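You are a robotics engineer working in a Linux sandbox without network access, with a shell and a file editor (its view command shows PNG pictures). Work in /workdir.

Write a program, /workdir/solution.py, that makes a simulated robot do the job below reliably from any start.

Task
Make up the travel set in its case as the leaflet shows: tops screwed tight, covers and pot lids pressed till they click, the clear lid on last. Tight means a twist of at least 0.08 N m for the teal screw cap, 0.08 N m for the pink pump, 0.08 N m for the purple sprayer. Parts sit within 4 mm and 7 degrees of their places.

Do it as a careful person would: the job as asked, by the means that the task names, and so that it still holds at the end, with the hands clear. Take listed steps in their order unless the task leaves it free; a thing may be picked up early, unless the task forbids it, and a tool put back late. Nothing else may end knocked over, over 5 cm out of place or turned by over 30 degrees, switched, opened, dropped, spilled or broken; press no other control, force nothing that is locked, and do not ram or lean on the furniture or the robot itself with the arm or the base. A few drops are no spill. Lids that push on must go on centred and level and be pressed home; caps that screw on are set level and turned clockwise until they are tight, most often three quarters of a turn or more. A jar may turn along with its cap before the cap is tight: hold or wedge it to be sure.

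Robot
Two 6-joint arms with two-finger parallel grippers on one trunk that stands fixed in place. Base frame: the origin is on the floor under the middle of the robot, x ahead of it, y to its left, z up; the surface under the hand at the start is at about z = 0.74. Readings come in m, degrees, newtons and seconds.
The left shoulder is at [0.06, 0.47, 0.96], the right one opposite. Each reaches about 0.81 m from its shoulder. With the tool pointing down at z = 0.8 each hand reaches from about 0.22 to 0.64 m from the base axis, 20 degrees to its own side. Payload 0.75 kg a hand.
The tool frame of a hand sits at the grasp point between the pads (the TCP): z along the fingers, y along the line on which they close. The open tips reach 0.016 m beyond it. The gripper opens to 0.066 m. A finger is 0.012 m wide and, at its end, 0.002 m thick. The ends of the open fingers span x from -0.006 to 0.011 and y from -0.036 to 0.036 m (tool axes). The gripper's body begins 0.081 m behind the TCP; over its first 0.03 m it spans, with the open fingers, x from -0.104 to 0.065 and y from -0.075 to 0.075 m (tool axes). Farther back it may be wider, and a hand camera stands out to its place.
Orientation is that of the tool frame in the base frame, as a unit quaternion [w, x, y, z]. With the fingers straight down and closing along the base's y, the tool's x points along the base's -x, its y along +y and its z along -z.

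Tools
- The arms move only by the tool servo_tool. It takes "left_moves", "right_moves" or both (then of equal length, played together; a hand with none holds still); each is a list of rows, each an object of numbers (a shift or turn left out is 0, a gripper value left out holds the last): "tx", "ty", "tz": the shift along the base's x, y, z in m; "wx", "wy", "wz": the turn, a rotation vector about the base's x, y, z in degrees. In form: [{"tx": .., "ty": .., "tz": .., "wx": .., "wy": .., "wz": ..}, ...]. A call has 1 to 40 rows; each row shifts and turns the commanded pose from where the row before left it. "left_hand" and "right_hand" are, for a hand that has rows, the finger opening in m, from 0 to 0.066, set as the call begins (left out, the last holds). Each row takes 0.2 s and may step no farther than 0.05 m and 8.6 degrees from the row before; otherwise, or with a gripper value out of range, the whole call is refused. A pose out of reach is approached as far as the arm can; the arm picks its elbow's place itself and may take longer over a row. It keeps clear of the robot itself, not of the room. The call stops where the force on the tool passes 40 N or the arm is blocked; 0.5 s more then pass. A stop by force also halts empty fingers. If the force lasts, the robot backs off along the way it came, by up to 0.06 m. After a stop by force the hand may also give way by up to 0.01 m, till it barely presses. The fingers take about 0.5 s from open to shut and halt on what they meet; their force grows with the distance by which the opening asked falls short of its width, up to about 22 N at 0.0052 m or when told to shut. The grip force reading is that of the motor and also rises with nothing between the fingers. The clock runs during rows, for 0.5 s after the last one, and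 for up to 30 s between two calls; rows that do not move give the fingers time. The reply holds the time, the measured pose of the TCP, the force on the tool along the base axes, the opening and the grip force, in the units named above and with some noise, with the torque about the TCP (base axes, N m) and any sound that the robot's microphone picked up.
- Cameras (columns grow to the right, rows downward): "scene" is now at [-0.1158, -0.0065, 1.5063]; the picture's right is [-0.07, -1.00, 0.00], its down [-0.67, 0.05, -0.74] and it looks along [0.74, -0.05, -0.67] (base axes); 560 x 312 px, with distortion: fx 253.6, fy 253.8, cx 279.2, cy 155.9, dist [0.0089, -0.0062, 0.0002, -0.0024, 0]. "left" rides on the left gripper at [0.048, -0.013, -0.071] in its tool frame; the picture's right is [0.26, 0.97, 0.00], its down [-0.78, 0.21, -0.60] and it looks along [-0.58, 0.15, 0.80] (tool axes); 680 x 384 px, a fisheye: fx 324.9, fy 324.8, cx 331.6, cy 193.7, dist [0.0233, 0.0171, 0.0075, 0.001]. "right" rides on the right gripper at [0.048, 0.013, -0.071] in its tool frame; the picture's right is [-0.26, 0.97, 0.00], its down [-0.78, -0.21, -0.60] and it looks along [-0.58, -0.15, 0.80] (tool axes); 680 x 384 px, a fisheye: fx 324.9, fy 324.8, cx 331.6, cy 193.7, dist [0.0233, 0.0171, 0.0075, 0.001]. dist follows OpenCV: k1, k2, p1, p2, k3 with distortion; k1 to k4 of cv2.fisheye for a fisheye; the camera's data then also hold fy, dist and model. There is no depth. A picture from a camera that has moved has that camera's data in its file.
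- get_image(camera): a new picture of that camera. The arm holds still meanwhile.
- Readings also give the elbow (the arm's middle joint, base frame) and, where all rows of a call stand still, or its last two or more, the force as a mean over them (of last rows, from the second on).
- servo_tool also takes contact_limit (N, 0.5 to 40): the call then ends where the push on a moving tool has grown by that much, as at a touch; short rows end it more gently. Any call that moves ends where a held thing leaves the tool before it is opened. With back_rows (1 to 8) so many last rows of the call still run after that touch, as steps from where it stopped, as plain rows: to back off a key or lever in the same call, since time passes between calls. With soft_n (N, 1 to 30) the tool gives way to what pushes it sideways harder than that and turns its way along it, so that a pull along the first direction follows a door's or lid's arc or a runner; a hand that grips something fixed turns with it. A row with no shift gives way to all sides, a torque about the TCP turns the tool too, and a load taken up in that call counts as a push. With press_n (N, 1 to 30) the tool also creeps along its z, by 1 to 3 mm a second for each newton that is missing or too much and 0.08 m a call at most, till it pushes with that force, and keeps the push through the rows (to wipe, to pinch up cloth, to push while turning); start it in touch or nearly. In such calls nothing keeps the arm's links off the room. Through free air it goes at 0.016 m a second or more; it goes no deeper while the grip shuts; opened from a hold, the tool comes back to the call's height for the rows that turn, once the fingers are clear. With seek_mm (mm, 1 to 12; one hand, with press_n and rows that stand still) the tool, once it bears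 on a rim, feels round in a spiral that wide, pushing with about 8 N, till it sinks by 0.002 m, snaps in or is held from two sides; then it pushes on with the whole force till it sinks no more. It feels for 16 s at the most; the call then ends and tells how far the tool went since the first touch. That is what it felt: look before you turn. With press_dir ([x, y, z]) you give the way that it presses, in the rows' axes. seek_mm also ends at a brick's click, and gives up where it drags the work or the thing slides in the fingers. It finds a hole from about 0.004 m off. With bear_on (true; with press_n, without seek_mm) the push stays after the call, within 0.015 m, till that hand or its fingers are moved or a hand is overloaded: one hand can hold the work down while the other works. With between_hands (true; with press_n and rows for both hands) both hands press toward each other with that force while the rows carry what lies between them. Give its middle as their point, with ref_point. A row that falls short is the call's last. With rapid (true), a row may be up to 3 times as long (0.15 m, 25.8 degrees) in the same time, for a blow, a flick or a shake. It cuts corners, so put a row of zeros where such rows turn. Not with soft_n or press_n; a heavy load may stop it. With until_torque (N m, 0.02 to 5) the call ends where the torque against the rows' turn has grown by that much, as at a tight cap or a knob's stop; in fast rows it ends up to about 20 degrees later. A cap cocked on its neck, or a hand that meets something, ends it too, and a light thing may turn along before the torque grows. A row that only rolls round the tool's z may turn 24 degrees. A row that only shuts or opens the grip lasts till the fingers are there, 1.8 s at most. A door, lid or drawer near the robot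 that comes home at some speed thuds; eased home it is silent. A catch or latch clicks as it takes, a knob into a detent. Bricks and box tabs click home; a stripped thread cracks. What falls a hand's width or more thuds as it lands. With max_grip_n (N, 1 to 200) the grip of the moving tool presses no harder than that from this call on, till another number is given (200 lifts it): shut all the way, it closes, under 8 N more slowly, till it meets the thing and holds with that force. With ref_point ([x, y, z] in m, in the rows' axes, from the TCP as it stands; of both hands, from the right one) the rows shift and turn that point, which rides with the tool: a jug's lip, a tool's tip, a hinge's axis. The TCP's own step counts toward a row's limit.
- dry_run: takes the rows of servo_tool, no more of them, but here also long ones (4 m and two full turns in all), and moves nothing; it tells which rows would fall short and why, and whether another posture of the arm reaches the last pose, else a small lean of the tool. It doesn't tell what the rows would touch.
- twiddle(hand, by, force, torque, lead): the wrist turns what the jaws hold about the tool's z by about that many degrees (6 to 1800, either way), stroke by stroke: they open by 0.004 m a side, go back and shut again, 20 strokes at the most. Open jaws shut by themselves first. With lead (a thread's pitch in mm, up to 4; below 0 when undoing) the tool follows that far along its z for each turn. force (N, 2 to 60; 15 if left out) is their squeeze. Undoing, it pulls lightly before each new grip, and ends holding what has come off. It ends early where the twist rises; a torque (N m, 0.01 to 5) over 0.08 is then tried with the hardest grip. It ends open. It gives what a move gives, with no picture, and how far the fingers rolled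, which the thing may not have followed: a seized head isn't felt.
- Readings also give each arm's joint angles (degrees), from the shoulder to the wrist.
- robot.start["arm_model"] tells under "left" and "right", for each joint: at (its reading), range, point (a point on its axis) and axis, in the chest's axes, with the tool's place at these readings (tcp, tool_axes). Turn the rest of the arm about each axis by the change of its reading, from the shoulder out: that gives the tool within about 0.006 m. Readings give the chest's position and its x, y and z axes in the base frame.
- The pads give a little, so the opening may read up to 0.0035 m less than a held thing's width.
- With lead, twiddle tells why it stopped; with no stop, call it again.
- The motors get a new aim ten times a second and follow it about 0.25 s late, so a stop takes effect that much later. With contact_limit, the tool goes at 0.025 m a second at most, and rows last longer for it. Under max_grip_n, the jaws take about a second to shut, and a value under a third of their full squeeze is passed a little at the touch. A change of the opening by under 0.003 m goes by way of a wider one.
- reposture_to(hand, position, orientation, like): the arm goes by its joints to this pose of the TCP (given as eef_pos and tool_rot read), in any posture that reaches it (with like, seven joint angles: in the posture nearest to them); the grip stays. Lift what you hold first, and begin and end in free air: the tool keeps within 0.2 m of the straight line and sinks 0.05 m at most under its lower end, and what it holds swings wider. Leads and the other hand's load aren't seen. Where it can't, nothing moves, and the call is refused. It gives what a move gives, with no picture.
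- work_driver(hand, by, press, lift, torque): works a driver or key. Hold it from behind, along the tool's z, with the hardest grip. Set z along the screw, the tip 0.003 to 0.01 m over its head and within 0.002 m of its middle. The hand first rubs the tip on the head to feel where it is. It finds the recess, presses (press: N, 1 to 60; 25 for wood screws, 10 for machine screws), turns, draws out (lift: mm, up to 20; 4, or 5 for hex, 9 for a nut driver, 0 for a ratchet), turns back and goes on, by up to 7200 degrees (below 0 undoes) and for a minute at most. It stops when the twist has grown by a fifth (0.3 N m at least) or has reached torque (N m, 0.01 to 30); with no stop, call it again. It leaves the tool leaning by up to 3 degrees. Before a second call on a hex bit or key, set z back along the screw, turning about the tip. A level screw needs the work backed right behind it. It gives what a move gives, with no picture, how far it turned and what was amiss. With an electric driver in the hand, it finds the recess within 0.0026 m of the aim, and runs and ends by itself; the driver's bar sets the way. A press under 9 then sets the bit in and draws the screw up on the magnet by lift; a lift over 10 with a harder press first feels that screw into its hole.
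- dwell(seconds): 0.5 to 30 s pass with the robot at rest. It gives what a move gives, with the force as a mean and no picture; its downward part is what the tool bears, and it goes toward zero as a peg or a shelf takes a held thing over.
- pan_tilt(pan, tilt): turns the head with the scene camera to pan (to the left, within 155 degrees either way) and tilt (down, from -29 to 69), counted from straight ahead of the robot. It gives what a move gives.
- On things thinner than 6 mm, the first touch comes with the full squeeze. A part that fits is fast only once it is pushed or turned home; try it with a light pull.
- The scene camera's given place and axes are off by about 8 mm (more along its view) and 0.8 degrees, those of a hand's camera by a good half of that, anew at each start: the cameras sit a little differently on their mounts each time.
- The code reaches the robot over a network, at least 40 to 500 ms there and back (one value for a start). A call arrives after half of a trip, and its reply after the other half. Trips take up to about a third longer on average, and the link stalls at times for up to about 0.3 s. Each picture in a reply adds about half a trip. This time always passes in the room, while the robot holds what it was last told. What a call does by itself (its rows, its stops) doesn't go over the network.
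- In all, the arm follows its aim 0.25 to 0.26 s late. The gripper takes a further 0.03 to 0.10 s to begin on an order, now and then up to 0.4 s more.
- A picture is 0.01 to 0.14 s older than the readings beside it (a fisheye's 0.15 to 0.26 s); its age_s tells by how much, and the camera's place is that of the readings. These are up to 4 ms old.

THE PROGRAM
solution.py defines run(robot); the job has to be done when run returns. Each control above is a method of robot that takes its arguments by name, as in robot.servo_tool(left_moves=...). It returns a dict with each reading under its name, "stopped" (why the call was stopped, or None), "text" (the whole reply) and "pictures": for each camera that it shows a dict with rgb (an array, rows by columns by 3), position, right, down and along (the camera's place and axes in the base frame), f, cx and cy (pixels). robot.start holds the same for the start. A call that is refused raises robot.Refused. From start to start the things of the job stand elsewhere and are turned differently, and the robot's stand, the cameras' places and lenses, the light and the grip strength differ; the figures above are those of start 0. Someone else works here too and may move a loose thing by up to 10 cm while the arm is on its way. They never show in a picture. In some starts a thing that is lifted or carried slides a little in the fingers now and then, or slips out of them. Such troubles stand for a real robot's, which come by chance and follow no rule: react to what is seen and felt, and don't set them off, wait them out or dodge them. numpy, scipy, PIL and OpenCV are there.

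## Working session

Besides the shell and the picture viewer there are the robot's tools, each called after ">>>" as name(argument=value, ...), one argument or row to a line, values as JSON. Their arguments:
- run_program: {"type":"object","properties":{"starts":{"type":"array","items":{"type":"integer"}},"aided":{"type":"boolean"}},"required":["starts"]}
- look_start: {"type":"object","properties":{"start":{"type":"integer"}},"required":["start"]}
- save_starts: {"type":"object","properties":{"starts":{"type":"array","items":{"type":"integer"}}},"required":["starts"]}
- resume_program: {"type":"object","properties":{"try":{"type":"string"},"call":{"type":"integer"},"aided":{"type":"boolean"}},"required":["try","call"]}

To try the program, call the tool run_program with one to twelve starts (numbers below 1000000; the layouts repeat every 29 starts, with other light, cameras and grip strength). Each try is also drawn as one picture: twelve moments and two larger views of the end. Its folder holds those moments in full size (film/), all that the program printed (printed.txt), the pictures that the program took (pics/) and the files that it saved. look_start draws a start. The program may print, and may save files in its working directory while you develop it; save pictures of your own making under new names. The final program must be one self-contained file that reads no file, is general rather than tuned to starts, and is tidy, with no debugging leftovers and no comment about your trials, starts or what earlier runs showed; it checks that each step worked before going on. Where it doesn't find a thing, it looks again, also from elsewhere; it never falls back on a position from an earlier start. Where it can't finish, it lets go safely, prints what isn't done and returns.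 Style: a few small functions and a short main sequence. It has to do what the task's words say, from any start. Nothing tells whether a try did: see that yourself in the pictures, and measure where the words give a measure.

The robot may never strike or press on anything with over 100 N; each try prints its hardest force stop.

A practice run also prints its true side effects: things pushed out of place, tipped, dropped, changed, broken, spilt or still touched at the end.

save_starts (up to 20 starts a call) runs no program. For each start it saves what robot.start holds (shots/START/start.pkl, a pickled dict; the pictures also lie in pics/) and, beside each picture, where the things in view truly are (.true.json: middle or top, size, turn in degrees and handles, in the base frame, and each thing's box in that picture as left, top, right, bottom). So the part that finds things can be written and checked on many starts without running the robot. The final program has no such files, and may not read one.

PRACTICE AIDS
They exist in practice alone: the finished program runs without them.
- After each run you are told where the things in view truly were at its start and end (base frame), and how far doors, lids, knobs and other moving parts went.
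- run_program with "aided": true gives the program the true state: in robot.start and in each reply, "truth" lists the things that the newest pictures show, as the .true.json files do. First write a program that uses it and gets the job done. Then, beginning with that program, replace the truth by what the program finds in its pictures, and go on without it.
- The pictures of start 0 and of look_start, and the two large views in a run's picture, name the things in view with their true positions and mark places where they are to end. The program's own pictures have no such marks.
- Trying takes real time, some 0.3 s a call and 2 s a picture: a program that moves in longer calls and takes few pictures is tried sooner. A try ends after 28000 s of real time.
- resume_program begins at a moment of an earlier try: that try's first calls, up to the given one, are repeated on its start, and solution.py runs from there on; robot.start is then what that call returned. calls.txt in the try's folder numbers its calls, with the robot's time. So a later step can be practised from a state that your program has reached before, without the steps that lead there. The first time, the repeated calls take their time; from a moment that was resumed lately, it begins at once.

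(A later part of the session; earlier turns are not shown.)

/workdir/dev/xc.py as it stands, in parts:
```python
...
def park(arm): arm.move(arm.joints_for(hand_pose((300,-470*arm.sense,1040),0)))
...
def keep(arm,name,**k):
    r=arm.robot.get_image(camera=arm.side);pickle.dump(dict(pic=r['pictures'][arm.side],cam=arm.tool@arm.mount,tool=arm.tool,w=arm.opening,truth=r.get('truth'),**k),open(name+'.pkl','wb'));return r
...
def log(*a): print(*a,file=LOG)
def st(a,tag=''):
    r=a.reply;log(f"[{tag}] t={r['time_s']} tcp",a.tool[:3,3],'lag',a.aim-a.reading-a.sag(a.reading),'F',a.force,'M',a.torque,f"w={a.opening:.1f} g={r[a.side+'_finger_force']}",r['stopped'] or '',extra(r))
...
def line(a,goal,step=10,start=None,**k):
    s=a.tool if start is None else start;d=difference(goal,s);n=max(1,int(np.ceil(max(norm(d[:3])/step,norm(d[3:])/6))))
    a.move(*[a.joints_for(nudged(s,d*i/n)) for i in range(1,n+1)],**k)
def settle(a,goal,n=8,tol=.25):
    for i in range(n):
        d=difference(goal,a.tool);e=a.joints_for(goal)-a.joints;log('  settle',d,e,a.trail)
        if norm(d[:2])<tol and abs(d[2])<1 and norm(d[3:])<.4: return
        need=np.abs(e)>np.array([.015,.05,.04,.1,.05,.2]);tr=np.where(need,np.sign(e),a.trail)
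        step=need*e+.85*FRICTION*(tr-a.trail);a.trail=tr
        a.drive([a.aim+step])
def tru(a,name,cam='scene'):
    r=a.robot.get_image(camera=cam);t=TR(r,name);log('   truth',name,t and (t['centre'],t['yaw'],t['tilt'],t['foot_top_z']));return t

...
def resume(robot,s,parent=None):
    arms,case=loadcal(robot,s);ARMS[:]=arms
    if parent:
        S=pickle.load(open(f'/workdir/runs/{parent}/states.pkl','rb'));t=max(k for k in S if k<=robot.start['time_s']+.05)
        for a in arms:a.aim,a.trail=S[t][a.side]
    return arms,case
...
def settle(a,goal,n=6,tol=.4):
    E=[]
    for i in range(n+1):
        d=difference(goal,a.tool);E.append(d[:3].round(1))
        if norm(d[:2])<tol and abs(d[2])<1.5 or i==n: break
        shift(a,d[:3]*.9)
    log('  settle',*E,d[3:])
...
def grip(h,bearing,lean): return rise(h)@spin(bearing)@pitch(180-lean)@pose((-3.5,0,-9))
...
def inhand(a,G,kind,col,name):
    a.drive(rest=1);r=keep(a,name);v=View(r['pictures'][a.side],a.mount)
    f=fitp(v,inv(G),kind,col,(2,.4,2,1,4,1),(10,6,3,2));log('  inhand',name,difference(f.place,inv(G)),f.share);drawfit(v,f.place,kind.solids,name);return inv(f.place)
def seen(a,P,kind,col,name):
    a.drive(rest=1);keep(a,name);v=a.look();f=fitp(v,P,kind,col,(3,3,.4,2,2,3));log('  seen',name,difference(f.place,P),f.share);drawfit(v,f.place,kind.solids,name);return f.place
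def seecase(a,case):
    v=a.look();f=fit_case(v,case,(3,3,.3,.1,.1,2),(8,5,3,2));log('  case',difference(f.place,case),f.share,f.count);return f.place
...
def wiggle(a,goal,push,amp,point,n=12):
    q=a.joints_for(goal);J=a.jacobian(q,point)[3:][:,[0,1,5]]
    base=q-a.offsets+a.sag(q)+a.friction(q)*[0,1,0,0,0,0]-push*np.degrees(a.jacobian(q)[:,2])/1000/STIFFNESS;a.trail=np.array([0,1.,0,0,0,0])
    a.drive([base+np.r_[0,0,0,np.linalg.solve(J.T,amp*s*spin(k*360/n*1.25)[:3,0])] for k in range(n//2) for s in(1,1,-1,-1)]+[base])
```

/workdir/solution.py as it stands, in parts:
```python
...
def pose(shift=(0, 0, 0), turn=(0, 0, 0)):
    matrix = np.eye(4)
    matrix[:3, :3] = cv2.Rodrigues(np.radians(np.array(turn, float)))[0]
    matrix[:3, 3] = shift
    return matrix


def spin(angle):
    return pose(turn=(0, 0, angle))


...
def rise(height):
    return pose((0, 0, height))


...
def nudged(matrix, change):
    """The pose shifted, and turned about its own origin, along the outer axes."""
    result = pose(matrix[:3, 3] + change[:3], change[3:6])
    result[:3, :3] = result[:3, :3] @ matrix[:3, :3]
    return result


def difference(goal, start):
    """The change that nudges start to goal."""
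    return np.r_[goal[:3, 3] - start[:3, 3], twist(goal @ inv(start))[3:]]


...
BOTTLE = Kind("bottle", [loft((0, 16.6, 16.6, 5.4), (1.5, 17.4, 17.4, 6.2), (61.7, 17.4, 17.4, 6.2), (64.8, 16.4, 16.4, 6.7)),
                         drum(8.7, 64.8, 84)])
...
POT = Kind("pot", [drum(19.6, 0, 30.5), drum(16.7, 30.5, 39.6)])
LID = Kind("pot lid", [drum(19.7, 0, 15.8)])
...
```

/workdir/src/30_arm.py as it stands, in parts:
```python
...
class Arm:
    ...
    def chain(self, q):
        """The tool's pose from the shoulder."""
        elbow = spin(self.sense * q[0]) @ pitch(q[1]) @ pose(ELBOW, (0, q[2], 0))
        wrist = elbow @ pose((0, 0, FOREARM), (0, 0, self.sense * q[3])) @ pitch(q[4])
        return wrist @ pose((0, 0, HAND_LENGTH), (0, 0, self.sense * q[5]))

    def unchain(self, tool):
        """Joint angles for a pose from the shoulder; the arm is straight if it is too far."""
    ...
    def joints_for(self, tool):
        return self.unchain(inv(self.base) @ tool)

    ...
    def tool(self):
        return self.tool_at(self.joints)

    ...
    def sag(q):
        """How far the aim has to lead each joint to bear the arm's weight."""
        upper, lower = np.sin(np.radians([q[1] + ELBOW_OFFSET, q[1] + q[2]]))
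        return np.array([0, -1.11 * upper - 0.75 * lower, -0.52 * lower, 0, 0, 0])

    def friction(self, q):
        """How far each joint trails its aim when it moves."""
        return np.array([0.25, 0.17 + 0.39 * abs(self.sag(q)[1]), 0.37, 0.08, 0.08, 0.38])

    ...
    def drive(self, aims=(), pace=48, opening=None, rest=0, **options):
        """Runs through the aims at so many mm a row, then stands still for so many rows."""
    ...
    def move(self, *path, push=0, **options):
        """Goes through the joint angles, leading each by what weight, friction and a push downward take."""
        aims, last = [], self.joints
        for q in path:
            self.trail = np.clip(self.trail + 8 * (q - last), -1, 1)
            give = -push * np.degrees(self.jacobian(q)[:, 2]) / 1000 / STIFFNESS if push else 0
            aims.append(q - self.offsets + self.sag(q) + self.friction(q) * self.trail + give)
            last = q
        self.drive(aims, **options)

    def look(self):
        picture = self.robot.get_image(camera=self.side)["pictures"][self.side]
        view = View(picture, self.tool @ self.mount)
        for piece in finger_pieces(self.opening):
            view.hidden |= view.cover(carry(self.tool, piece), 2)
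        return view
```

View /workdir/v/a.png

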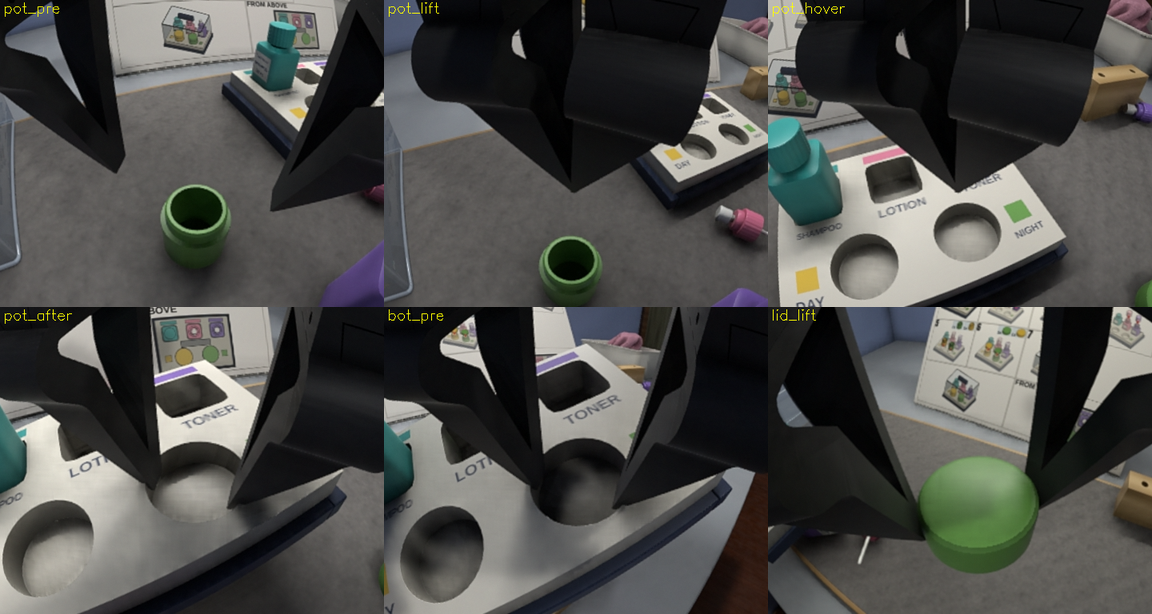

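```bash
cd /workdir && python - <<'E'
s=open('src/30_arm.py').read()
s=s.replace('''        self.drive(aims, **options)

    def look''','''        self.drive(aims, **options)

    def reckon_aim(self):
        """The robot does not tell its aim, and stops change it: in free air it follows from the readings."""
        error = difference(self.chain(self.reading + self.sag(self.joints) + self.friction(self.joints) * self.trail),
                           self.chain(self.aim))
        trust = np.clip(max(norm(error[:3]) / 6, norm(error[3:]) / 2), 0.4, 1)
        self.aim = self.unchain(nudged(self.chain(self.aim), trust * error))

    def look''')
open('src/30_arm.py','w').write(s)
E
cat > dev/e10.py <<'E'
def fl(a,T,**k): line(a,T,**k);a.reckon_aim()
def pick(a,P,kind,col,h,b,l,w,name):
    G=grip(h,b,l);T=P@G;log(name,'q',a.joints_for(T))
    up=a.tool.copy();up[2,3]=max(up[2,3],950);U=T.copy();U[2,3]=950
    a.move(a.joints_for(up),a.joints_for(U),opening=66);a.reckon_aim();fl(a,T@rise(-45));P=seen(a,P,kind,col,name+'_pre')
    fl(a,rise(25)@P@G,opening=w);line(a,P@G);settle(a,P@G,2,.8);a.drive(rest=1,opening=0);st(a,'shut');G=inv(P)@a.tool
    fl(a,U);st(a,'lift');assert a.opening>5;return inhand(a,G,kind,col,name+'_lift')
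def put(a,case,rel,G,kind,col,entry,name,N):
    U=case@rel@G;log(name,'q',a.joints_for(U));U[2,3]=950
    a.move(a.joints_for(U));a.reckon_aim();fl(a,rise(entry+10)@case@rel@G@rise(-25));G=inhand(a,G,kind,col,name+'_hover');case=seecase(a,case)
    T=case@rel@G;pt=inv(G)[:3,3]
    fl(a,rise(entry+14)@T);line(a,rise(entry+3)@T);settle(a,rise(entry+3)@T,point=pt);tru(a,N,a.side)
    return case,T,pt
def sink(a,T,pt,N,end=0):
    for i in range(5):
        z=a.tool[2,3]-T[2,3]
        if z<end+1.2:break
        line(a,rise(max(z-7,end-1))@T,pace=4);st(a,'down %s'%difference(a.tool@pose(pt),T@pose(pt))[:3])
        if a.tool[2,3]-T[2,3]>max(z-4,end+1.2):
            tru(a,N,a.side);wiggle(a,rise(a.tool[2,3]-T[2,3])@T,2,2.5,pt);st(a,'wig %s'%difference(a.tool@pose(pt),T@pose(pt))[:3])
    tru(a,N,a.side)
def leave(a,w,name):
    a.move(a.joints);a.drive(rest=1,opening=w);fl(a,rise(20)@a.tool@rise(-30),rest=1);a.drive(rest=2,opening=66);keep(a,name+'_after')
def run(robot):
    (L,R),case=resume(robot,13,'013_start13');fl(R,rise(100)@R.tool);park(R);R.reckon_aim();a=L
    G=pick(a,pose((410,211,748)),POT,'green',28,-40,15,52,'pot');G=spin(0)@G
    case,T,pt=put(a,case,pose((-29,-32,-20)),G,POT,'green',20,'pot','green travel pot');sink(a,T,pt,'green travel pot',4);leave(a,48,'pot');tru(a,'green travel pot',a.side)
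    G=pick(a,pose((321,153,748),(0,0,-61)),BOTTLE,'purple',50,0,25,50,'bot');G=spin(-90)@G
    P=pose((400,-40,748),(0,0,90));a.move(a.joints_for(rise(100)@P@G));line(a,rise(-1)@P@G);leave(a,50,'stage');line(a,rise(100)@a.tool);park(a);a=R
    G=pick(a,pose((400,-40,748)),BOTTLE,'purple',50,0,30,50,'bot2')
    case,T,pt=put(a,case,pose((27,-56,-26)),G,BOTTLE,'purple',26,'bot2','purple travel bottle');sink(a,T,pt,'purple travel bottle');leave(a,48,'bot2');tru(a,'purple travel bottle')
    z=tru(a,'green travel pot',a.side)['foot_top_z'][1]*1000-780
    G=pick(a,pose((358,-120,748)),LID,'green',11,45,12,54,'lid')
    case,T,pt=put(a,case,pose((-29,-32,z-9)),G,LID,'green',9,'lid','green pot lid')
    line(a,rise(6)@T);st(a,'6');line(a,rise(2)@T);st(a,'2');tru(a,'green pot lid',a.side)
    for f in(2,5,8,12,16,20,25):
        a.move(a.joints_for(rise(a.tool[2,3]-T[2,3])@T),push=f);st(a,f);tru(a,'green pot lid',a.side)
        if 'click' in a.reply['text']:break
    leave(a,54,'lid');tru(a,'green pot lid')
E
cat src/*.py dev/xc.py dev/e10.py > solution.py
```

```text
(no output)
```

>>> resume_program(
  try="runs/013_start13",
  call=223,
  aided=true,
)

```text
start 13: the program crashed; ended at 304 s after 13 calls; force stops 0; side effects: none; picture: runs/016_start13/film.png
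truly, at the start (base frame, m): teal travel bottle middle [0.438, 0.265, 0.79], turned 176.0 degrees; pink travel bottle middle [0.318, 0.446, 0.757], turned -11.0 degrees; purple travel bottle middle [0.321, 0.153, 0.79], turned -61.0 degrees; yellow travel pot middle [0.29, 0.278, 0.766], turned -70.0 degrees; green travel pot middle [0.41, 0.211, 0.768], turned 93.0 degrees; clear case lid middle [0.517, 0.396, 0.816], turned 5.0 degrees; teal screw cap middle [0.315, -0.05, 0.757], turned -60.0 degrees; pink pump middle [0.367, 0.048, 0.76], turned 127.0 degrees; purple sprayer middle [0.519, -0.312, 0.76], turned 149.0 degrees; pink pump cover middle [0.314, -0.31, 0.762], turned -133.0 degrees; purple sprayer cover middle [0.488, -0.388, 0.753], turned -171.0 degrees; yellow pot lid middle [0.441, -0.375, 0.753], turned 105.0 degrees; green pot lid middle [0.358, -0.12, 0.756], turned 54.0 degrees; brown felt board middle [0.455, 0.018, 0.771], turned -90.0 degrees; travel case middle [0.495, 0.018, 0.764], turned -90.0 degrees
truly, at the end (base frame, m): teal travel bottle middle [0.522, 0.073, 0.796], turned 177.0 degrees; pink travel bottle middle [0.318, 0.446, 0.757], turned -11.0 degrees; purple travel bottle middle [0.321, 0.153, 0.79], turned -61.0 degrees; yellow travel pot middle [0.29, 0.278, 0.765], turned -70.0 degrees; green travel pot middle [0.405, 0.219, 0.768], turned 93.0 degrees; clear case lid middle [0.517, 0.396, 0.816], turned 5.0 degrees; teal screw cap middle [0.522, 0.073, 0.832], turned 2.0 degrees; pink pump middle [0.367, 0.048, 0.76], turned 127.0 degrees; purple sprayer middle [0.519, -0.312, 0.76], turned 149.0 degrees; pink pump cover middle [0.314, -0.31, 0.762], turned -133.0 degrees; purple sprayer cover middle [0.488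, -0.388, 0.753], turned -171.0 degrees; yellow pot lid middle [0.441, -0.375, 0.753], turned 104.0 degrees; green pot lid middle [0.358, -0.12, 0.756], turned 54.0 degrees; travel case middle [0.495, 0.017, 0.764], turned -90.0 degrees; brown felt board middle [0.455, 0.018, 0.771], turned -90.0 degrees; travel set leaflet middle [0.743, -0.006, 0.873], turned -94.0 degrees
Traceback (most recent call last):
  File "solution.py", line 771, in run
    G=pick(a,pose((410,211,748)),POT,'green',28,-40,15,52,'pot');G=spin(0)@G
  File "solution.py", line 752, in pick
    fl(a,U);st(a,'lift');assert a.opening>5;return inhand(a,G,kind,col,name+'_lift')
                                ^^^^^^^^^^^
AssertionError
```

```bash
cd /workdir; dev/lg
```

```text
pot q [36.91 26.17 112.5 1.72 26.57 -4.91]
 seen pot_pre [1.35 -0.88 -0.38 -1.58 -2.46 1.32] 0.9664429530201343
 settle [-0.3 -0.9 0.5] [-2.1 0.3 0.4] [-0.7 -0. 0.6] [0.45 -0.15 -0.36]
[shut] t=300.9 tcp [410.74 210.05 784.62] lag [0.24 -0.11 -0.03 -0.45 0.56 0.05] F [0.1 -0.2 0.1] M [0.02 -0.05 0.] w=37.2 g=33.1 
[lift] t=304.4 tcp [412.23 208.27 914.3] lag [-0.02 -0.6 -0.37 -0.08 0.08 -0.38] F [0.5 -0.3 1.] M [0.05 0. 0.] w=0.1 g=23.5 stopped in row 15 (left hand): the held thing left the tool; the commanded pose is now the measured one stopped in row 15 (left hand): the held thing left the tool; the commanded pose is now the 
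```

```bash
cd /workdir && dev/lg 900 | tail -1; ls runs/016_start13/film runs/015_start13/film; tail -14 runs/016_start13/calls.txt
```

```text
[lift] t=304.4 tcp [412.23 208.27 914.3] lag [-0.02 -0.6 -0.37 -0.08 0.08 -0.38] F [0.5 -0.3 1.] M [0.05 0. 0.] w=0.1 g=23.5 stopped in row 15 (left hand): the held thing left the tool; the commanded pose is now the measured one stopped in row 15 (left hand): the held thing left the tool; the commanded pose is now the measured one
runs/015_start13/film:
00_262s.png
01_276s.png
02_293s.png
03_326s.png
04_334s.png
05_353s.png
06_374s.png
07_394s.png
08_406s.png
09_447s.png
10_451s.png
11_451s.png

runs/016_start13/film:
00_282s.png
01_282s.png
02_282s.png
03_297s.png
04_297s.png
05_297s.png
06_297s.png
07_297s.png
08_297s.png
09_304s.png
10_304s.png
11_304s.png
223 281.9 s get_image
224 284.6 s servo_tool
225 287.9 s servo_tool
226 290.1 s servo_tool
227 293.3 s servo_tool
228 294.2 s servo_tool
229 294.3 s get_image
230 294.5 s get_image
231 295.8 s servo_tool
232 297.1 s servo_tool
233 298.1 s servo_tool
234 299.1 s servo_tool
235 300.9 s servo_tool
236 304.4 s servo_tool
```

View /workdir/runs/016_start13/film.png

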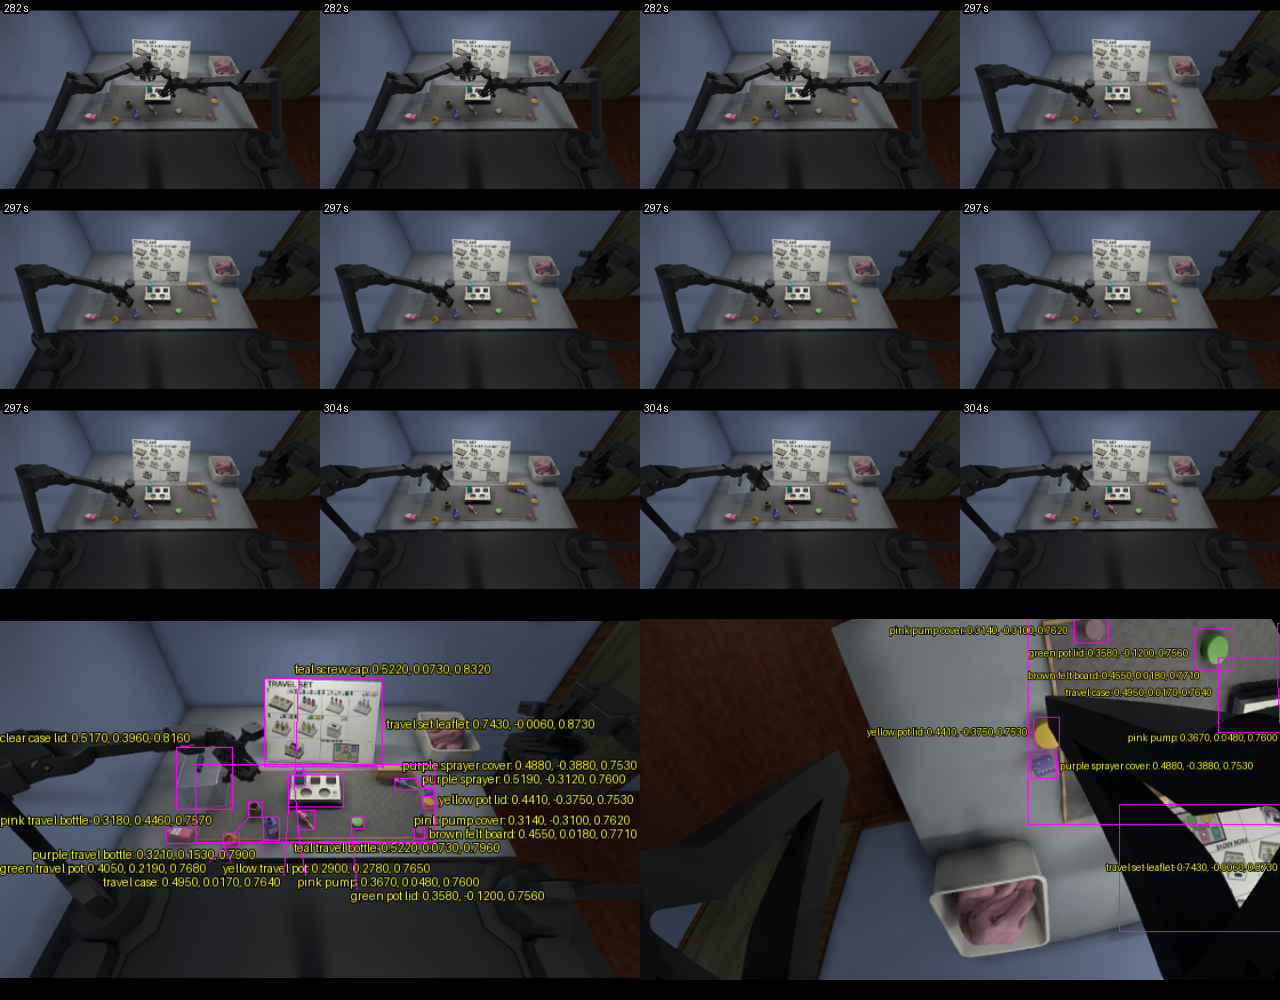

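```bash
cd /workdir && python - <<'E'
s=open('dev/e10.py').read()
i=s.index('def run(robot)')
open('dev/xp.py','w').write(s[:i]);open('dev/e10.py','w').write(s[i:])
E
cat > dev/e11.py <<'E'
def run(robot):
    (L,R),case=resume(robot,13,'016_start13');a=L;N='green travel pot'
    T=a.tool
    for k in range(2):
        for z in(0,6,15,30,50,80,120,160):
            line(a,rise(z)@T);st(a,z);t=tru(a,N,a.side);keep(a,f'p{k}_{z}')
            if a.opening<5:break
        else:break
        P=pose((t['centre'][0]*1000,t['centre'][1]*1000,748));T=P@grip(28,-40,15)
        fl(a,rise(40)@T,opening=52);fl(a,rise(20)@T);line(a,T);a.drive(rest=1,opening=0)
E
cat src/*.py dev/xc.py dev/xp.py dev/e11.py > solution.py
```

```text
(no output)
```

>>> resume_program(
  try="runs/016_start13",
  call=235,
  aided=true,
)

```text
start 13: the program ran to its end; ended at 313 s after 24 calls; force stops 0; side effects: tk green is still touched; picture: runs/017_start13/film.png
truly, at the start (base frame, m): teal travel bottle middle [0.438, 0.265, 0.79], turned 176.0 degrees; pink travel bottle middle [0.318, 0.446, 0.757], turned -11.0 degrees; purple travel bottle middle [0.321, 0.153, 0.79], turned -61.0 degrees; yellow travel pot middle [0.29, 0.278, 0.766], turned -70.0 degrees; green travel pot middle [0.41, 0.211, 0.768], turned 93.0 degrees; clear case lid middle [0.517, 0.396, 0.816], turned 5.0 degrees; teal screw cap middle [0.315, -0.05, 0.757], turned -60.0 degrees; pink pump middle [0.367, 0.048, 0.76], turned 127.0 degrees; purple sprayer middle [0.519, -0.312, 0.76], turned 149.0 degrees; pink pump cover middle [0.314, -0.31, 0.762], turned -133.0 degrees; purple sprayer cover middle [0.488, -0.388, 0.753], turned -171.0 degrees; yellow pot lid middle [0.441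, -0.375, 0.753], turned 105.0 degrees; green pot lid middle [0.358, -0.12, 0.756], turned 54.0 degrees; brown felt board middle [0.455, 0.018, 0.771], turned -90.0 degrees; travel case middle [0.495, 0.018, 0.764], turned -90.0 degrees
truly, at the end (base frame, m): teal travel bottle middle [0.522, 0.073, 0.796], turned 177.0 degrees; pink travel bottle middle [0.318, 0.446, 0.757], turned -11.0 degrees; purple travel bottle middle [0.321, 0.153, 0.79], turned -61.0 degrees; yellow travel pot middle [0.29, 0.278, 0.765], turned -70.0 degrees; green travel pot middle [0.409, 0.21, 0.927], turned 94.0 degrees; clear case lid middle [0.517, 0.396, 0.816], turned 5.0 degrees; teal screw cap middle [0.522, 0.073, 0.832], turned 2.0 degrees; pink pump middle [0.367, 0.048, 0.76], turned 127.0 degrees; purple sprayer middle [0.519, -0.312, 0.76], turned 149.0 degrees; pink pump cover middle [0.314, -0.31, 0.762], turned -133.0 degrees; purple sprayer cover middle [0.488, -0.388, 0.753], turned -171.0 degrees; yellow pot lid middle [0.441, -0.375, 0.753], turned 104.0 degrees; green pot lid middle [0.358, -0.12, 0.756], turned 54.0 degrees; travel case middle [0.495, 0.017, 0.764], turned -90.0 degrees; brown felt board middle [0.455, 0.018, 0.771], turned -90.0 degrees; travel set leaflet middle [0.743, -0.006, 0.873], turned -94.0 degrees
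```

```bash
cd /workdir; dev/lg 200
```

```text
[0] t=301.7 tcp [412.2 210.52 785.02] lag [0.01 0.03 0.01 0.82 0.22 -0.82] F [-0.3 0.7 -0.4] M [0. 0.02 -0.02] w=37.1 g=33.2 
 truth green travel pot ([0.411, 0.211, 0.768], 94.0, 0, [0.748, 0.789])
[6] t=302.9 tcp [410.11 209.62 788.31] lag [-0.02 -0.92 -0.23 -0.29 0.45 -0.09] F [-0.7 0. -2.5] M [-0.01 -0.05 0.] w=37.1 g=32.3 
 truth green travel pot ([0.409, 0.21, 0.772], 94.0, 0, [0.752, 0.792])
[15] t=304.3 tcp [410.56 209.55 797.99] lag [-0.08 -0.89 -0.26 -0.37 0.19 0.48] F [1. -0.3 -3.2] M [-0.03 -0.02 -0.03] w=37.1 g=32.7 
 truth green travel pot ([0.41, 0.21, 0.782], 94.0, 0, [0.761, 0.802])
[30] t=305.7 tcp [409.98 209.95 813.55] lag [-0.07 -0.7 -0.46 -0.52 0.23 0.66] F [-0.3 -1. -2.1] M [-0.04 -0.02 0.01] w=37.1 g=33.0 
 truth green travel pot ([0.409, 0.21, 0.797], 94.0, 0, [0.777, 0.817])
[50] t=307.3 tcp [411.7 209.84 833.78] lag [-0.04 -0.73 -0.42 0.11 0.61 -0.15] F [0.9 -0.5 -1.1] M [-0.01 0.01 -0.07] w=37.1 g=33.0 
 truth green travel pot ([0.411, 0.21, 0.817], 94.0, 0, [0.797, 0.838])
[80] t=309.1 tcp [411.58 210.27 862.98] lag [-0.02 -0.88 -0.28 0.24 0.28 -0.57] F [-0.6 -0.1 -1.5] M [-0.07 -0.02 0.02] w=37.1 g=33.4 
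 truth green travel pot ([0.41, 0.211, 0.847], 94.0, 0, [0.827, 0.867])
[120] t=311.1 tcp [410.54 210.65 902.94] lag [0.04 -0.72 -0.5 0.06 0.27 0.] F [0.5 -0.4 -2.5] M [-0.06 0.01 -0.02] w=37.1 g=33.1 
 truth green travel pot ([0.41, 0.211, 0.886], 93.0, 0, [0.866, 0.906])
[160] t=313.1 tcp [410.41 210.04 943.28] lag [0.12 -0.59 -0.64 -0.22 0.51 0.31] F [0.3 0.6 -2.3] M [0.01 0.01 -0.05] w=37.1 g=32.7 
 truth green travel pot ([0.409, 0.21, 0.927], 94.0, 0, [0.906, 0.947])
```

```bash
cd /workdir && python - <<'E'
s=open('dev/e10.py').read()
s=s.replace("resume(robot,13,'013_start13');fl(R,rise(100)@R.tool);park(R);R.reckon_aim();a=L","resume(robot,13,'017_start13');a=L")
s=s.replace("G=pick(a,pose((410,211,748)),POT,'green',28,-40,15,52,'pot');G=spin(0)@G","G=inhand(a,grip(28,-40,15),POT,'green','pot_lift')")
open('dev/e10.py','w').write(s)
E
cat src/*.py dev/xc.py dev/xp.py dev/e10.py > solution.py
```

```text
(no output)
```

>>> resume_program(
  try="runs/017_start13",
  call=259,
  aided=true,
)

```text
start 13: the program crashed; ended at 439 s after 97 calls; force stops 0; side effects: none; picture: runs/018_start13/film.png
truly, at the start (base frame, m): teal travel bottle middle [0.438, 0.265, 0.79], turned 176.0 degrees; pink travel bottle middle [0.318, 0.446, 0.757], turned -11.0 degrees; purple travel bottle middle [0.321, 0.153, 0.79], turned -61.0 degrees; yellow travel pot middle [0.29, 0.278, 0.766], turned -70.0 degrees; green travel pot middle [0.41, 0.211, 0.768], turned 93.0 degrees; clear case lid middle [0.517, 0.396, 0.816], turned 5.0 degrees; teal screw cap middle [0.315, -0.05, 0.757], turned -60.0 degrees; pink pump middle [0.367, 0.048, 0.76], turned 127.0 degrees; purple sprayer middle [0.519, -0.312, 0.76], turned 149.0 degrees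; pink pump cover middle [0.314, -0.31, 0.762], turned -133.0 degrees; purple sprayer cover middle [0.488, -0.388, 0.753], turned -171.0 degrees; yellow pot lid middle [0.441, -0.375, 0.753], turned 105.0 degrees; green pot lid middle [0.358, -0.12, 0.756], turned 54.0 degrees; brown felt board middle [0.455, 0.018, 0.771], turned -90.0 degrees; travel case middle [0.495, 0.018, 0.764], turned -90.0 degrees
truly, at the end (base frame, m): teal travel bottle middle [0.522, 0.073, 0.796], turned 177.0 degrees; pink travel bottle middle [0.318, 0.446, 0.757], turned -11.0 degrees; purple travel bottle middle [0.521, -0.038, 0.796], turned 0.0 degrees; yellow travel pot middle [0.29, 0.278, 0.765], turned -70.0 degrees; green travel pot middle [0.465, -0.015, 0.786], turned 92.0 degrees; clear case lid middle [0.517, 0.396, 0.816], turned 5.0 degrees; teal screw cap middle [0.522, 0.073, 0.832], turned 2.0 degrees; pink pump middle [0.367, 0.048, 0.76], turned 127.0 degrees; purple sprayer middle [0.519, -0.312, 0.76], turned 149.0 degrees; pink pump cover middle [0.314, -0.31, 0.762], turned -133.0 degrees; purple sprayer cover middle [0.488, -0.388, 0.753], turned -171.0 degrees; yellow pot lid middle [0.441, -0.375, 0.753], turned 104.0 degrees; green pot lid middle [0.392, -0.173, 0.756], turned 53.0 degrees; brown felt board middle [0.455, 0.018, 0.771], turned -90.0 degrees; travel case middle [0.494, 0.018, 0.764], turned -90.0 degrees; travel set leaflet middle [0.743, -0.006, 0.873], turned -94.0 degrees
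Traceback (most recent call last):
  File "solution.py", line 778, in run
    G=pick(a,pose((358,-120,748)),LID,'green',11,45,12,54,'lid')
  File "solution.py", line 752, in pick
    fl(a,U);st(a,'lift');assert a.opening>5;return inhand(a,G,kind,col,name+'_lift')
                                ^^^^^^^^^^^
AssertionError
```

```bash
cd /workdir; dev/lg 260
```

```text
 inhand pot_lift [-0.18 0.39 -0.23 -0.42 0.17 0.41] 0.6942675159235668
pot q [51.46 59.85 43.82 -2.89 61.62 12.48]
 inhand pot_hover [-0.26 0.2 0.17 -0.41 -0.73 0.23] 0.7692307692307693
 case [-0.34 -1.05 0.12 0.01 0.05 -0.14] 0.5657894736842105 258
 settle [-1. 1.3 -2.] [0.2 -1. -0.4] [-1.2 0.7 -2.8] [0.4 -0.5 -1.6] [0.2 -0.2 -0.8] [-0.08 -0.25 0.07]
 truth green travel pot ([0.465, -0.014, 0.805], 92.0, 4, [0.783, 0.827])
[down [0.53 1.02 17.66]] t=329.0 tcp [467.08 -14.66 815.22] lag [0.22 0.71 0.9 -0.08 -0.72 0.] F [-1.2 1.9 1.8] M [0.02 0.02 0.] w=37.1 g=32.7 
[down [1.15 0.25 10.88]] t=330.1 tcp [467.41 -15.28 808.45] lag [0.32 0.97 0.17 0. 0.21 -0.33] F [-0.4 0.7 1.1] M [-0.08 -0.09 0.03] w=37.1 g=32.6 
[down [0.55 0.8 6.23]] t=331.2 tcp [466.93 -14.93 803.79] lag [0.3 0.95 0.69 0.05 -0.61 0.06] F [-2.5 4. 3.9] M [0.07 0.04 0.02] w=37.1 g=32.9 
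[down [0.63 0.73 6.25]] t=332.0 tcp [467. -14.98 803.8] lag [0.3 1.01 0.74 0.1 -0.7 0.57] F [-2.8 5.7 4.9] M [0.1 -0.01 -0.02] w=37.1 g=32.9 
 truth green travel pot ([0.465, -0.014, 0.787], 92.0, 4, [0.765, 0.809])
[wig [1.2 -0.16 5.59]] t=337.8 tcp [467.54 -15.82 803.15] lag [0.04 0.71 0.8 0.09 -0.25 0.17] F [-1.4 -0.1 4.6] M [0.01 0.05 -0.06] w=36.9 g=31.9 
[down [0.93 0.04 5.63]] t=339.3 tcp [467.32 -15.6 803.19] lag [0.12 -0.31 1.07 0.13 -0.75 0.27] F [1.8 -1.3 3.9] M [0.09 0. -0.02] w=36.9 g=32.2 
 truth green travel pot ([0.466, -0.015, 0.787], 92.0, 2, [0.766, 0.808])
[wig [1.54 -0.29 5.37]] t=345.1 tcp [467.82 -16.02 802.93] lag [-0.01 0.57 1.16 0.28 -0.5 -0.02] F [-0.1 0.3 8.8] M [0.13 -0.07 0.09] w=36.9 g=32.3 
 truth green travel pot ([0.466, -0.015, 0.787], 92.0, 2, [0.766, 0.808])
 truth green travel pot ([0.466, -0.015, 0.786], 92.0, 0, [0.766, 0.806])
bot q [48.81 17.56 125.61 22.65 13.6 -33.53]
 seen bot_pre [0.8 -0.91 -0.05 -0.62 -0.46 0.2] 0.920704845814978
 settle [-0.6 0.1 -0.7] [0.34 0.1 -0.22]
[shut] t=361.1 tcp [320.57 152.47 807.79] lag [0.14 0.57 0.2 -0.68 0.21 0.4] F [0.2 -0.2 1.3] M [-0.02 -0.02 0.04] w=34.0 g=33.0 
[lift] t=364.8 tcp [320.25 153.19 948.81] lag [0.03 -0.58 -0.44 -0.07 0.21 0.01] F [-0.1 0. -1.9] M [-0.01 -0.03 -0.03] w=34.0 g=33.2 
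 inhand bot_lift [0.45 -0.75 0.1 0.12 1.32 -0.42] 0.7679324894514767
bot2 q [61.06 40.85 82.88 -36.98 47.11 84.66]
 seen bot2_pre [2.3 -3.7 -0.29 -0.18 -1.23 -1.37] 0.9265536723163842
 settle [-1.6 -1. -1.6] [-0.5 0.2 -0.6] [-0.21 -0.12 0.4]
[shut] t=395.9 tcp [400.13 -44.03 807.96] lag [0.11 0.05 0.12 0.23 -0.04 -0.07] F [-0.2 -0.7 1.9] M [0.04 -0.08 0.01] w=34.0 g=32.9 
[lift] t=399.5 tcp [398.72 -39.98 948.69] lag [-0.26 -0.78 -0.56 0.47 0.26 -0.61] F [0. 0.7 -1.9] M [0.02 -0.06 0.01] w=34.0 g=32.9 
 inhand bot2_lift [1.58 -0.55 3.37 -0.28 -0.27 0.16] 0.7606382978723404
bot2 q [50.12 54.21 54.07 -28.01 55.5 63.38]
 inhand bot2_hover [-0.47 -0.36 0.27 0.56 -0.81 0.04] 0.7842105263157895
 case [-0.4 0.7 0.08 0. -0.01 -0.25] 0.4397905759162304 84
 settle [-0.9 -1.9 -2.] [-0.6 -0.4 -0.4] [1.2 0.6 0.7] [-1.2 -0.9 -0.9] [0.2 0.2 -0.3] [0.11 -0. -0.26]
 truth purple travel bottle ([0.52, -0.038, 0.826], 0.0, 1, [0.783, 0.868])
[down [1.05 0.5 23.54]] t=413.5 tcp [521.08 -38.18 841.71] lag [0.04 1.2 -0.21 0.08 0.65 0.39] F [-0.7 0.5 2.7] M [-0.06 0.06 0.01] w=34.0 g=32.8 
[down [1.26 -0.56 16.33]] t=414.4 tcp [521.53 -38.94 834.5] lag [0.21 0.87 -0.52 -0.02 0.27 0.56] F [-3. -3.1 1.3] M [-0.04 0.05 -0.01] w=34.0 g=33.1 
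[down [2.25 0.21 11.27]] t=415.6 tcp [522.26 -38.6 829.43] lag [0.37 1. 0.07 0.12 0.22 -0.07] F [0.4 -0.3 1.9] M [-0.06 0.04 0.] w=34.0 g=32.7 
[down [0.91 0.46 5.27]] t=416.6 tcp [521.17 -38.14 823.44] lag [0.3 0.91 0.39 -0.05 0.06 -0.12] F [-0.1 -0.3 1.2] M [-0.05 -0.02 0.01] w=34.0 g=33.1 
[down [1.15 0.33 -0.29]] t=417.7 tcp [521.39 -38.17 817.88] lag [0.31 0.83 0.47 -0.05 0.03 0.39] F [0.4 -0.5 2.] M [-0.06 0.06 -0.02] w=34.0 g=32.3 
 truth purple travel bottle ([0.521, -0.038, 0.796], 0.0, 1, [0.754, 0.839])
 truth purple travel bottle ([0.521, -0.038, 0.796], 0.0, 0, [0.754, 0.838])
 truth green travel pot ([0.465, -0.015, 0.786], 92.0, 0, [0.766, 0.806])
lid q [50.11 32.35 103.84 -2.38 31.83 7.11]
 seen lid_pre [0. 0. 0. 0. 0. 0.] 0.0
 settle [1. -0.6 0.4] [0.2 0.6 0.2] [0.17 0.35 -0.12]
[shut] t=434.9 tcp [358.26 -118.69 768.33] lag [-0.1 0.07 -0.24 -0.47 0.2 0.44] F [-0.4 0.3 -0.2] M [-0.01 0.01 -0.01] w=0.0 g=23.2 
[lift] t=439.3 tcp [358.74 -117.93 948.83] lag [-0.12 -0.75 -0.35 0.07 0.14 -0.08] F [-0.3 0.2 -0.5] M [-0.02 -0.02 0.01] w=0.0 g=22.9 
```

```bash
cd /workdir && tail -3 runs/018_start13/calls.txt; cat > dev/e10.py <<'E'
def run(robot):
    (L,R),case=resume(robot,13,'018_start13');a=R
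    G=pick(a,pose((392,-173,748)),LID,'green',11,42,12,54,'lid')
    case,T,pt=put(a,case,pose((-29,-32,25.6-9))@spin(3),G,LID,'green',9,'lid','green pot lid')
    line(a,rise(6)@T);st(a,'6');tru(a,'green pot lid',a.side);line(a,rise(2)@T);st(a,'2');tru(a,'green pot lid',a.side)
    for f in(2,5,8,12,16,20,25):
        a.move(a.joints_for(rise(a.tool[2,3]-T[2,3])@T),push=f);st(a,f);tru(a,'green pot lid',a.side)
        if 'click' in a.reply['text']:break
    leave(a,54,'lid');tru(a,'green pot lid')
E
cat src/*.py dev/xc.py dev/xp.py dev/e10.py > solution.py
```

```text
354 433.9 s servo_tool
355 434.9 s servo_tool
356 439.3 s servo_tool
```

>>> resume_program(
  try="runs/018_start13",
  call=356,
  aided=true,
)

```text
start 13: the program ran to its end; ended at 482 s after 47 calls; force stops 0; side effects: none; picture: runs/019_start13/film.png
truly, at the start (base frame, m): teal travel bottle middle [0.438, 0.265, 0.79], turned 176.0 degrees; pink travel bottle middle [0.318, 0.446, 0.757], turned -11.0 degrees; purple travel bottle middle [0.321, 0.153, 0.79], turned -61.0 degrees; yellow travel pot middle [0.29, 0.278, 0.766], turned -70.0 degrees; green travel pot middle [0.41, 0.211, 0.768], turned 93.0 degrees; clear case lid middle [0.517, 0.396, 0.816], turned 5.0 degrees; teal screw cap middle [0.315, -0.05, 0.757], turned -60.0 degrees; pink pump middle [0.367, 0.048, 0.76], turned 127.0 degrees; purple sprayer middle [0.519, -0.312, 0.76], turned 149.0 degrees; pink pump cover middle [0.314, -0.31, 0.762], turned -133.0 degrees; purple sprayer cover middle [0.488, -0.388, 0.753], turned -171.0 degrees; yellow pot lid middle [0.441, -0.375, 0.753], turned 105.0 degrees; green pot lid middle [0.358, -0.12, 0.756], turned 54.0 degrees; brown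 felt board middle [0.455, 0.018, 0.771], turned -90.0 degrees; travel case middle [0.495, 0.018, 0.764], turned -90.0 degrees
truly, at the end (base frame, m): teal travel bottle middle [0.521, 0.073, 0.796], turned 177.0 degrees; pink travel bottle middle [0.318, 0.446, 0.757], turned -11.0 degrees; purple travel bottle middle [0.52, -0.04, 0.796], turned -1.0 degrees; yellow travel pot middle [0.29, 0.278, 0.765], turned -70.0 degrees; green travel pot middle [0.465, -0.014, 0.786], turned 91.0 degrees; clear case lid middle [0.517, 0.396, 0.816], turned 5.0 degrees; teal screw cap middle [0.521, 0.073, 0.832], turned 1.0 degrees; pink pump middle [0.367, 0.048, 0.76], turned 127.0 degrees; purple sprayer middle [0.519, -0.312, 0.76], turned 149.0 degrees; pink pump cover middle [0.314, -0.31, 0.762], turned -133.0 degrees; purple sprayer cover middle [0.488, -0.388, 0.753], turned -171.0 degrees; yellow pot lid middle [0.441, -0.375, 0.753], turned 104.0 degrees; green pot lid middle [0.465, -0.014, 0.805], turned 59.0 degrees; travel case middle [0.494, 0.017, 0.764], turned -91.0 degrees; brown felt board middle [0.455, 0.018, 0.771], turned -90.0 degrees; travel set leaflet middle [0.743, -0.006, 0.873], turned -94.0 degrees
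```

```bash
cd /workdir; dev/lg 260
```

```text
lid q [41.86 30.47 107.6 -0.31 29.87 0.23]
 seen lid_pre [0.01 0.89 -0.99 -0.2 1.08 -0.54] 0.9457364341085271
 settle [-0.5 -0.6 -1.2] [-0.01 0.09 0.31]
[shut] t=450.2 tcp [393.97 -170.55 767.98] lag [-0.29 0.67 0.35 0.07 -0.1 -0.08] F [-0.5 -0.5 4.4] M [0. 0.1 0.01] w=38.4 g=32.6 
[lift] t=454.7 tcp [393.79 -172.16 949.44] lag [0.15 -0.8 -0.15 -0.01 -0.18 -0.29] F [0.5 0.1 -2.] M [0.03 -0.01 -0.03] w=38.4 g=33.2 
 inhand lid_lift [-0.35 -0.07 0.85 -0.17 -0.38 0.01] 0.9224806201550387
lid q [48.69 54.54 49.01 -1.3 64.74 4.55]
 inhand lid_hover [0.03 -0.15 0.23 0.56 -0.44 -0.16] 0.8217054263565892
 case [-1.4 -0.58 0.08 0.03 -0.02 -0.38] 0.4491525423728814 159
 settle [-0.7 -0.2 -1.1] [-0.9 0.2 -2.] [0.1 -1.2 -2.] [-0.7 0.3 -2.] [0. 0.4 -1.6] [0.17 -0.11 -0.57]
 truth green pot lid ([0.464, -0.015, 0.82], 59.0, 0, [0.812, 0.828])
[6] t=468.8 tcp [466.84 -12.67 826.59] lag [0.15 0.86 0.7 -0.04 -0.25 0.44] F [-0.1 -0.5 0.7] M [-0.04 0.02 0.] w=38.4 g=33.5 
 truth green pot lid ([0.464, -0.015, 0.812], 58.0, 0, [0.804, 0.82])
[2] t=469.8 tcp [466.07 -13.56 820.11] lag [0.26 0.53 0.94 0.05 -0.67 0.05] F [-1.5 -2.2 1.3] M [-0.03 0.04 0.06] w=38.4 g=32.7 
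 truth green pot lid ([0.464, -0.015, 0.808], 58.0, 0, [0.8, 0.816])
[2] t=470.8 tcp [465.81 -13.22 818.67] lag [0.24 -0.77 0.52 0.13 -0. -0.31] F [4.5 4.8 0.1] M [-0.04 0.07 -0.07] w=38.4 g=33.2 
 truth green pot lid ([0.464, -0.015, 0.806], 59.0, 0, [0.798, 0.815])
[5] t=471.8 tcp [465.41 -13.39 818.57] lag [0.23 -0.22 0.58 0.1 -0.05 0.] F [2.3 1.7 1.3] M [-0.02 -0.05 -0.04] w=38.4 g=33.0 
 truth green pot lid ([0.464, -0.015, 0.806], 59.0, 0, [0.798, 0.814])
[8] t=472.9 tcp [465.14 -13.62 818.48] lag [0.21 0.52 0.49 0.19 -0.11 0.42] F [-0.7 -1.9 2.] M [-0.03 0.03 0.02] w=38.4 g=33.2 
 truth green pot lid ([0.463, -0.015, 0.806], 59.0, 0, [0.798, 0.815])
[12] t=473.9 tcp [465.32 -13.2 818.14] lag [0.16 1.24 0.73 0.1 -0.17 0.15] F [-2.6 -2.8 5.3] M [0.05 -0.03 0.05] w=38.4 g=33.5 
 truth green pot lid ([0.464, -0.015, 0.806], 58.0, 0, [0.798, 0.814])
[16] t=474.9 tcp [465.12 -13.31 817.98] lag [0.12 1.33 1.19 0.1 0.15 -0.35] F [0.4 0.2 6.5] M [0.06 -0.06 -0.03] w=38.4 g=33.2 
 truth green pot lid ([0.463, -0.015, 0.806], 59.0, 0, [0.798, 0.814])
[20] t=475.9 tcp [465.96 -13.23 816.92] lag [0.14 2.09 1.44 0.09 -0.02 -0.11] F [-1.6 -2.1 12.6] M [0.03 -0.04 -0.02] w=38.4 g=33.0 heard: snap
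 truth green pot lid ([0.464, -0.015, 0.805], 59.0, 0, [0.797, 0.813])
[25] t=477.0 tcp [466.04 -13.24 816.92] lag [0.22 1.89 2.32 0.09 -0.07 0.45] F [4. 2.8 15.5] M [-0.05 -0.01 0.06] w=38.4 g=33.3 
 truth green pot lid ([0.464, -0.015, 0.805], 59.0, 0, [0.797, 0.813])
 truth green pot lid ([0.465, -0.014, 0.805], 59.0, 0, [0.797, 0.813])
```

```bash
cd /workdir && ls runs/007_start13/*.pkl | xargs -n1 -d'\n' basename | tr '\n' ';'; cat dev/mont.py; cat dev/e5.py dev/e6.py | head -60; df -h /workdir | tail -1; du -sh runs
```

```text
cal13.pkl;green_pot_lid0.pkl;green_pot_lid1.pkl;green_travel_pot0.pkl;green_travel_pot1.pkl;hand-90.pkl;hand0.pkl;hand90.pkl;pink_pump0.pkl;pink_pump1.pkl;pink_pump_cover0.pkl;pink_pump_cover1.pkl;pink_travel_bottle0.pkl;pink_travel_bottle1.pkl;purple_sprayer0.pkl;purple_sprayer1.pkl;purple_sprayer_cover0.pkl;purple_sprayer_cover1.pkl;teal_screw_cap0.pkl;teal_screw_cap1.pkl;teal_travel_bottle0.pkl;teal_travel_bottle1.pkl;import sys
from PIL import Image, ImageDraw
def mont(files,out='v/a.png',cols=2,scale=1,rot=True,crop=None):
    ims=[]
    for f in files:
        im=(Image.open(f) if isinstance(f,str) else Image.fromarray(f)).convert('RGB')
        if crop: im=im.crop(crop)
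        if rot and not(isinstance(f,str) and 'scene' in f): im=im.rotate(180)
        im=im.resize((int(im.width*scale),int(im.height*scale)),Image.LANCZOS)
        if isinstance(f,str): ImageDraw.Draw(im).text((3,3),f.split('/')[-1],fill=(255,255,0))
        ims.append(im)
    w=max(i.width for i in ims);h=max(i.height for i in ims)
    W=Image.new('RGB',(w*min(cols,len(ims)),h*((len(ims)+cols-1)//cols)))
    for i,im in enumerate(ims): W.paste(im,(i%cols*w,i//cols*h))
    W.save(out)
if __name__=='__main__':
    mont(sys.argv[4:],sys.argv[1],int(sys.argv[2]),float(sys.argv[3]))
def run(robot):
    (L,R),case=loadcal(robot,13);a=L;D=[]
    def rec(tag): D.append((tag,a.reply['time_s'],a.aim.copy(),a.reading.copy(),a.force,a.torque))
    W=case@pose((27,56,0));G=rise(54)@pitch(180-25)
    a.move(a.joints_for(hand_pose((400,250,960),0,25)),a.joints_for(rise(120)@W@G));line(a,rise(60)@W@G);rec('arr')
    for k in range(5): a.drive(rest=1);rec('rest')
    for j in range(6):
        for d in [1]*8+[-1]*16+[1]*12+[-1]*4:
            a.drive([a.aim+d*np.eye(6)[j]*(.3 if j==1 else .2)]);rec(j)
    base=a.aim.copy();rng=np.random.default_rng(0)
    for amp in(1.0,1.6):
      for k in range(8):
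        a.drive([base+rng.normal(0,1.5,6)]);a.drive([base]);rec('plain')
        A=np.array([.5,1.2,.6,.4,.5,.6])*amp
        a.drive([base+A*s*(1-i/8) for i in range(8) for s in(1,1,-1,-1)]+[base]);rec('dither%.1f'%amp)
    pickle.dump(D,open('D.pkl','wb'))
def run(robot):
    (L,R),case=resume(robot,13);a=L;N='teal travel bottle'
    obj=pose((438,265,748),(0,0,176+180));G=rise(54)@pitch(180-25)
    a.move(a.joints_for(rise(130)@obj@G),opening=60)
    line(a,obj@G);settle(a,obj@G)
    a.drive(rest=1,opening=0);st(a,'shut')
    line(a,rise(80)@obj@G);keep(a,'lift')
    W=case@pose((27,56,0))
    a.move(a.joints_for(rise(50)@W@G))
    for off in((1.5,0),(2.5,0),(0,1.5),(0,-2.5),(-2,0),(-1.5,1.5),(3,2)):
        P=pose((*off,0))@W@G;log('OFF',off)
        line(a,rise(20)@P);line(a,rise(3)@P);settle(a,rise(3)@P);st(a,'hover')
        for z in(-4,-4,-4): shift(a,(0,0,z));st(a,z)
        tru(a,N,'left')
    keep(a,'rim')
    a.drive(rest=3,press_n=5,seek_mm=6,press_dir=[0,0,-1]);st(a,'seek');tru(a,N,'left');tru(a,'travel case','left')
    a.drive(rest=3);st(a,'rest')
    line(a,rise(30)@W@G);st(a,'up want 864');line(a,rise(15)@W@G);st(a,'want 849')
    line(a,pose((-8,0,10))@W@G);st(a,'want 844');shift(a,(0,0,-25),pace=5,contact_limit=3);st(a,'contact');a.drive(rest=3);st(a,'rest')
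    line(a,rise(30)@W@G);st(a,'up want 864');line(a,rise(15)@W@G);st(a,'want 849')
    line(a,rise(3)@W@G);settle(a,rise(3)@W@G);shift(a,(0,0,-33),pace=5);st(a,'in');tru(a,N,'left')
    a.drive(rest=1,opening=50);line(a,rise(80)@W@G);tru(a,N);tru(a,'travel case')
/dev/vda        252G  2.1G   80G   3% /
518M	runs
```

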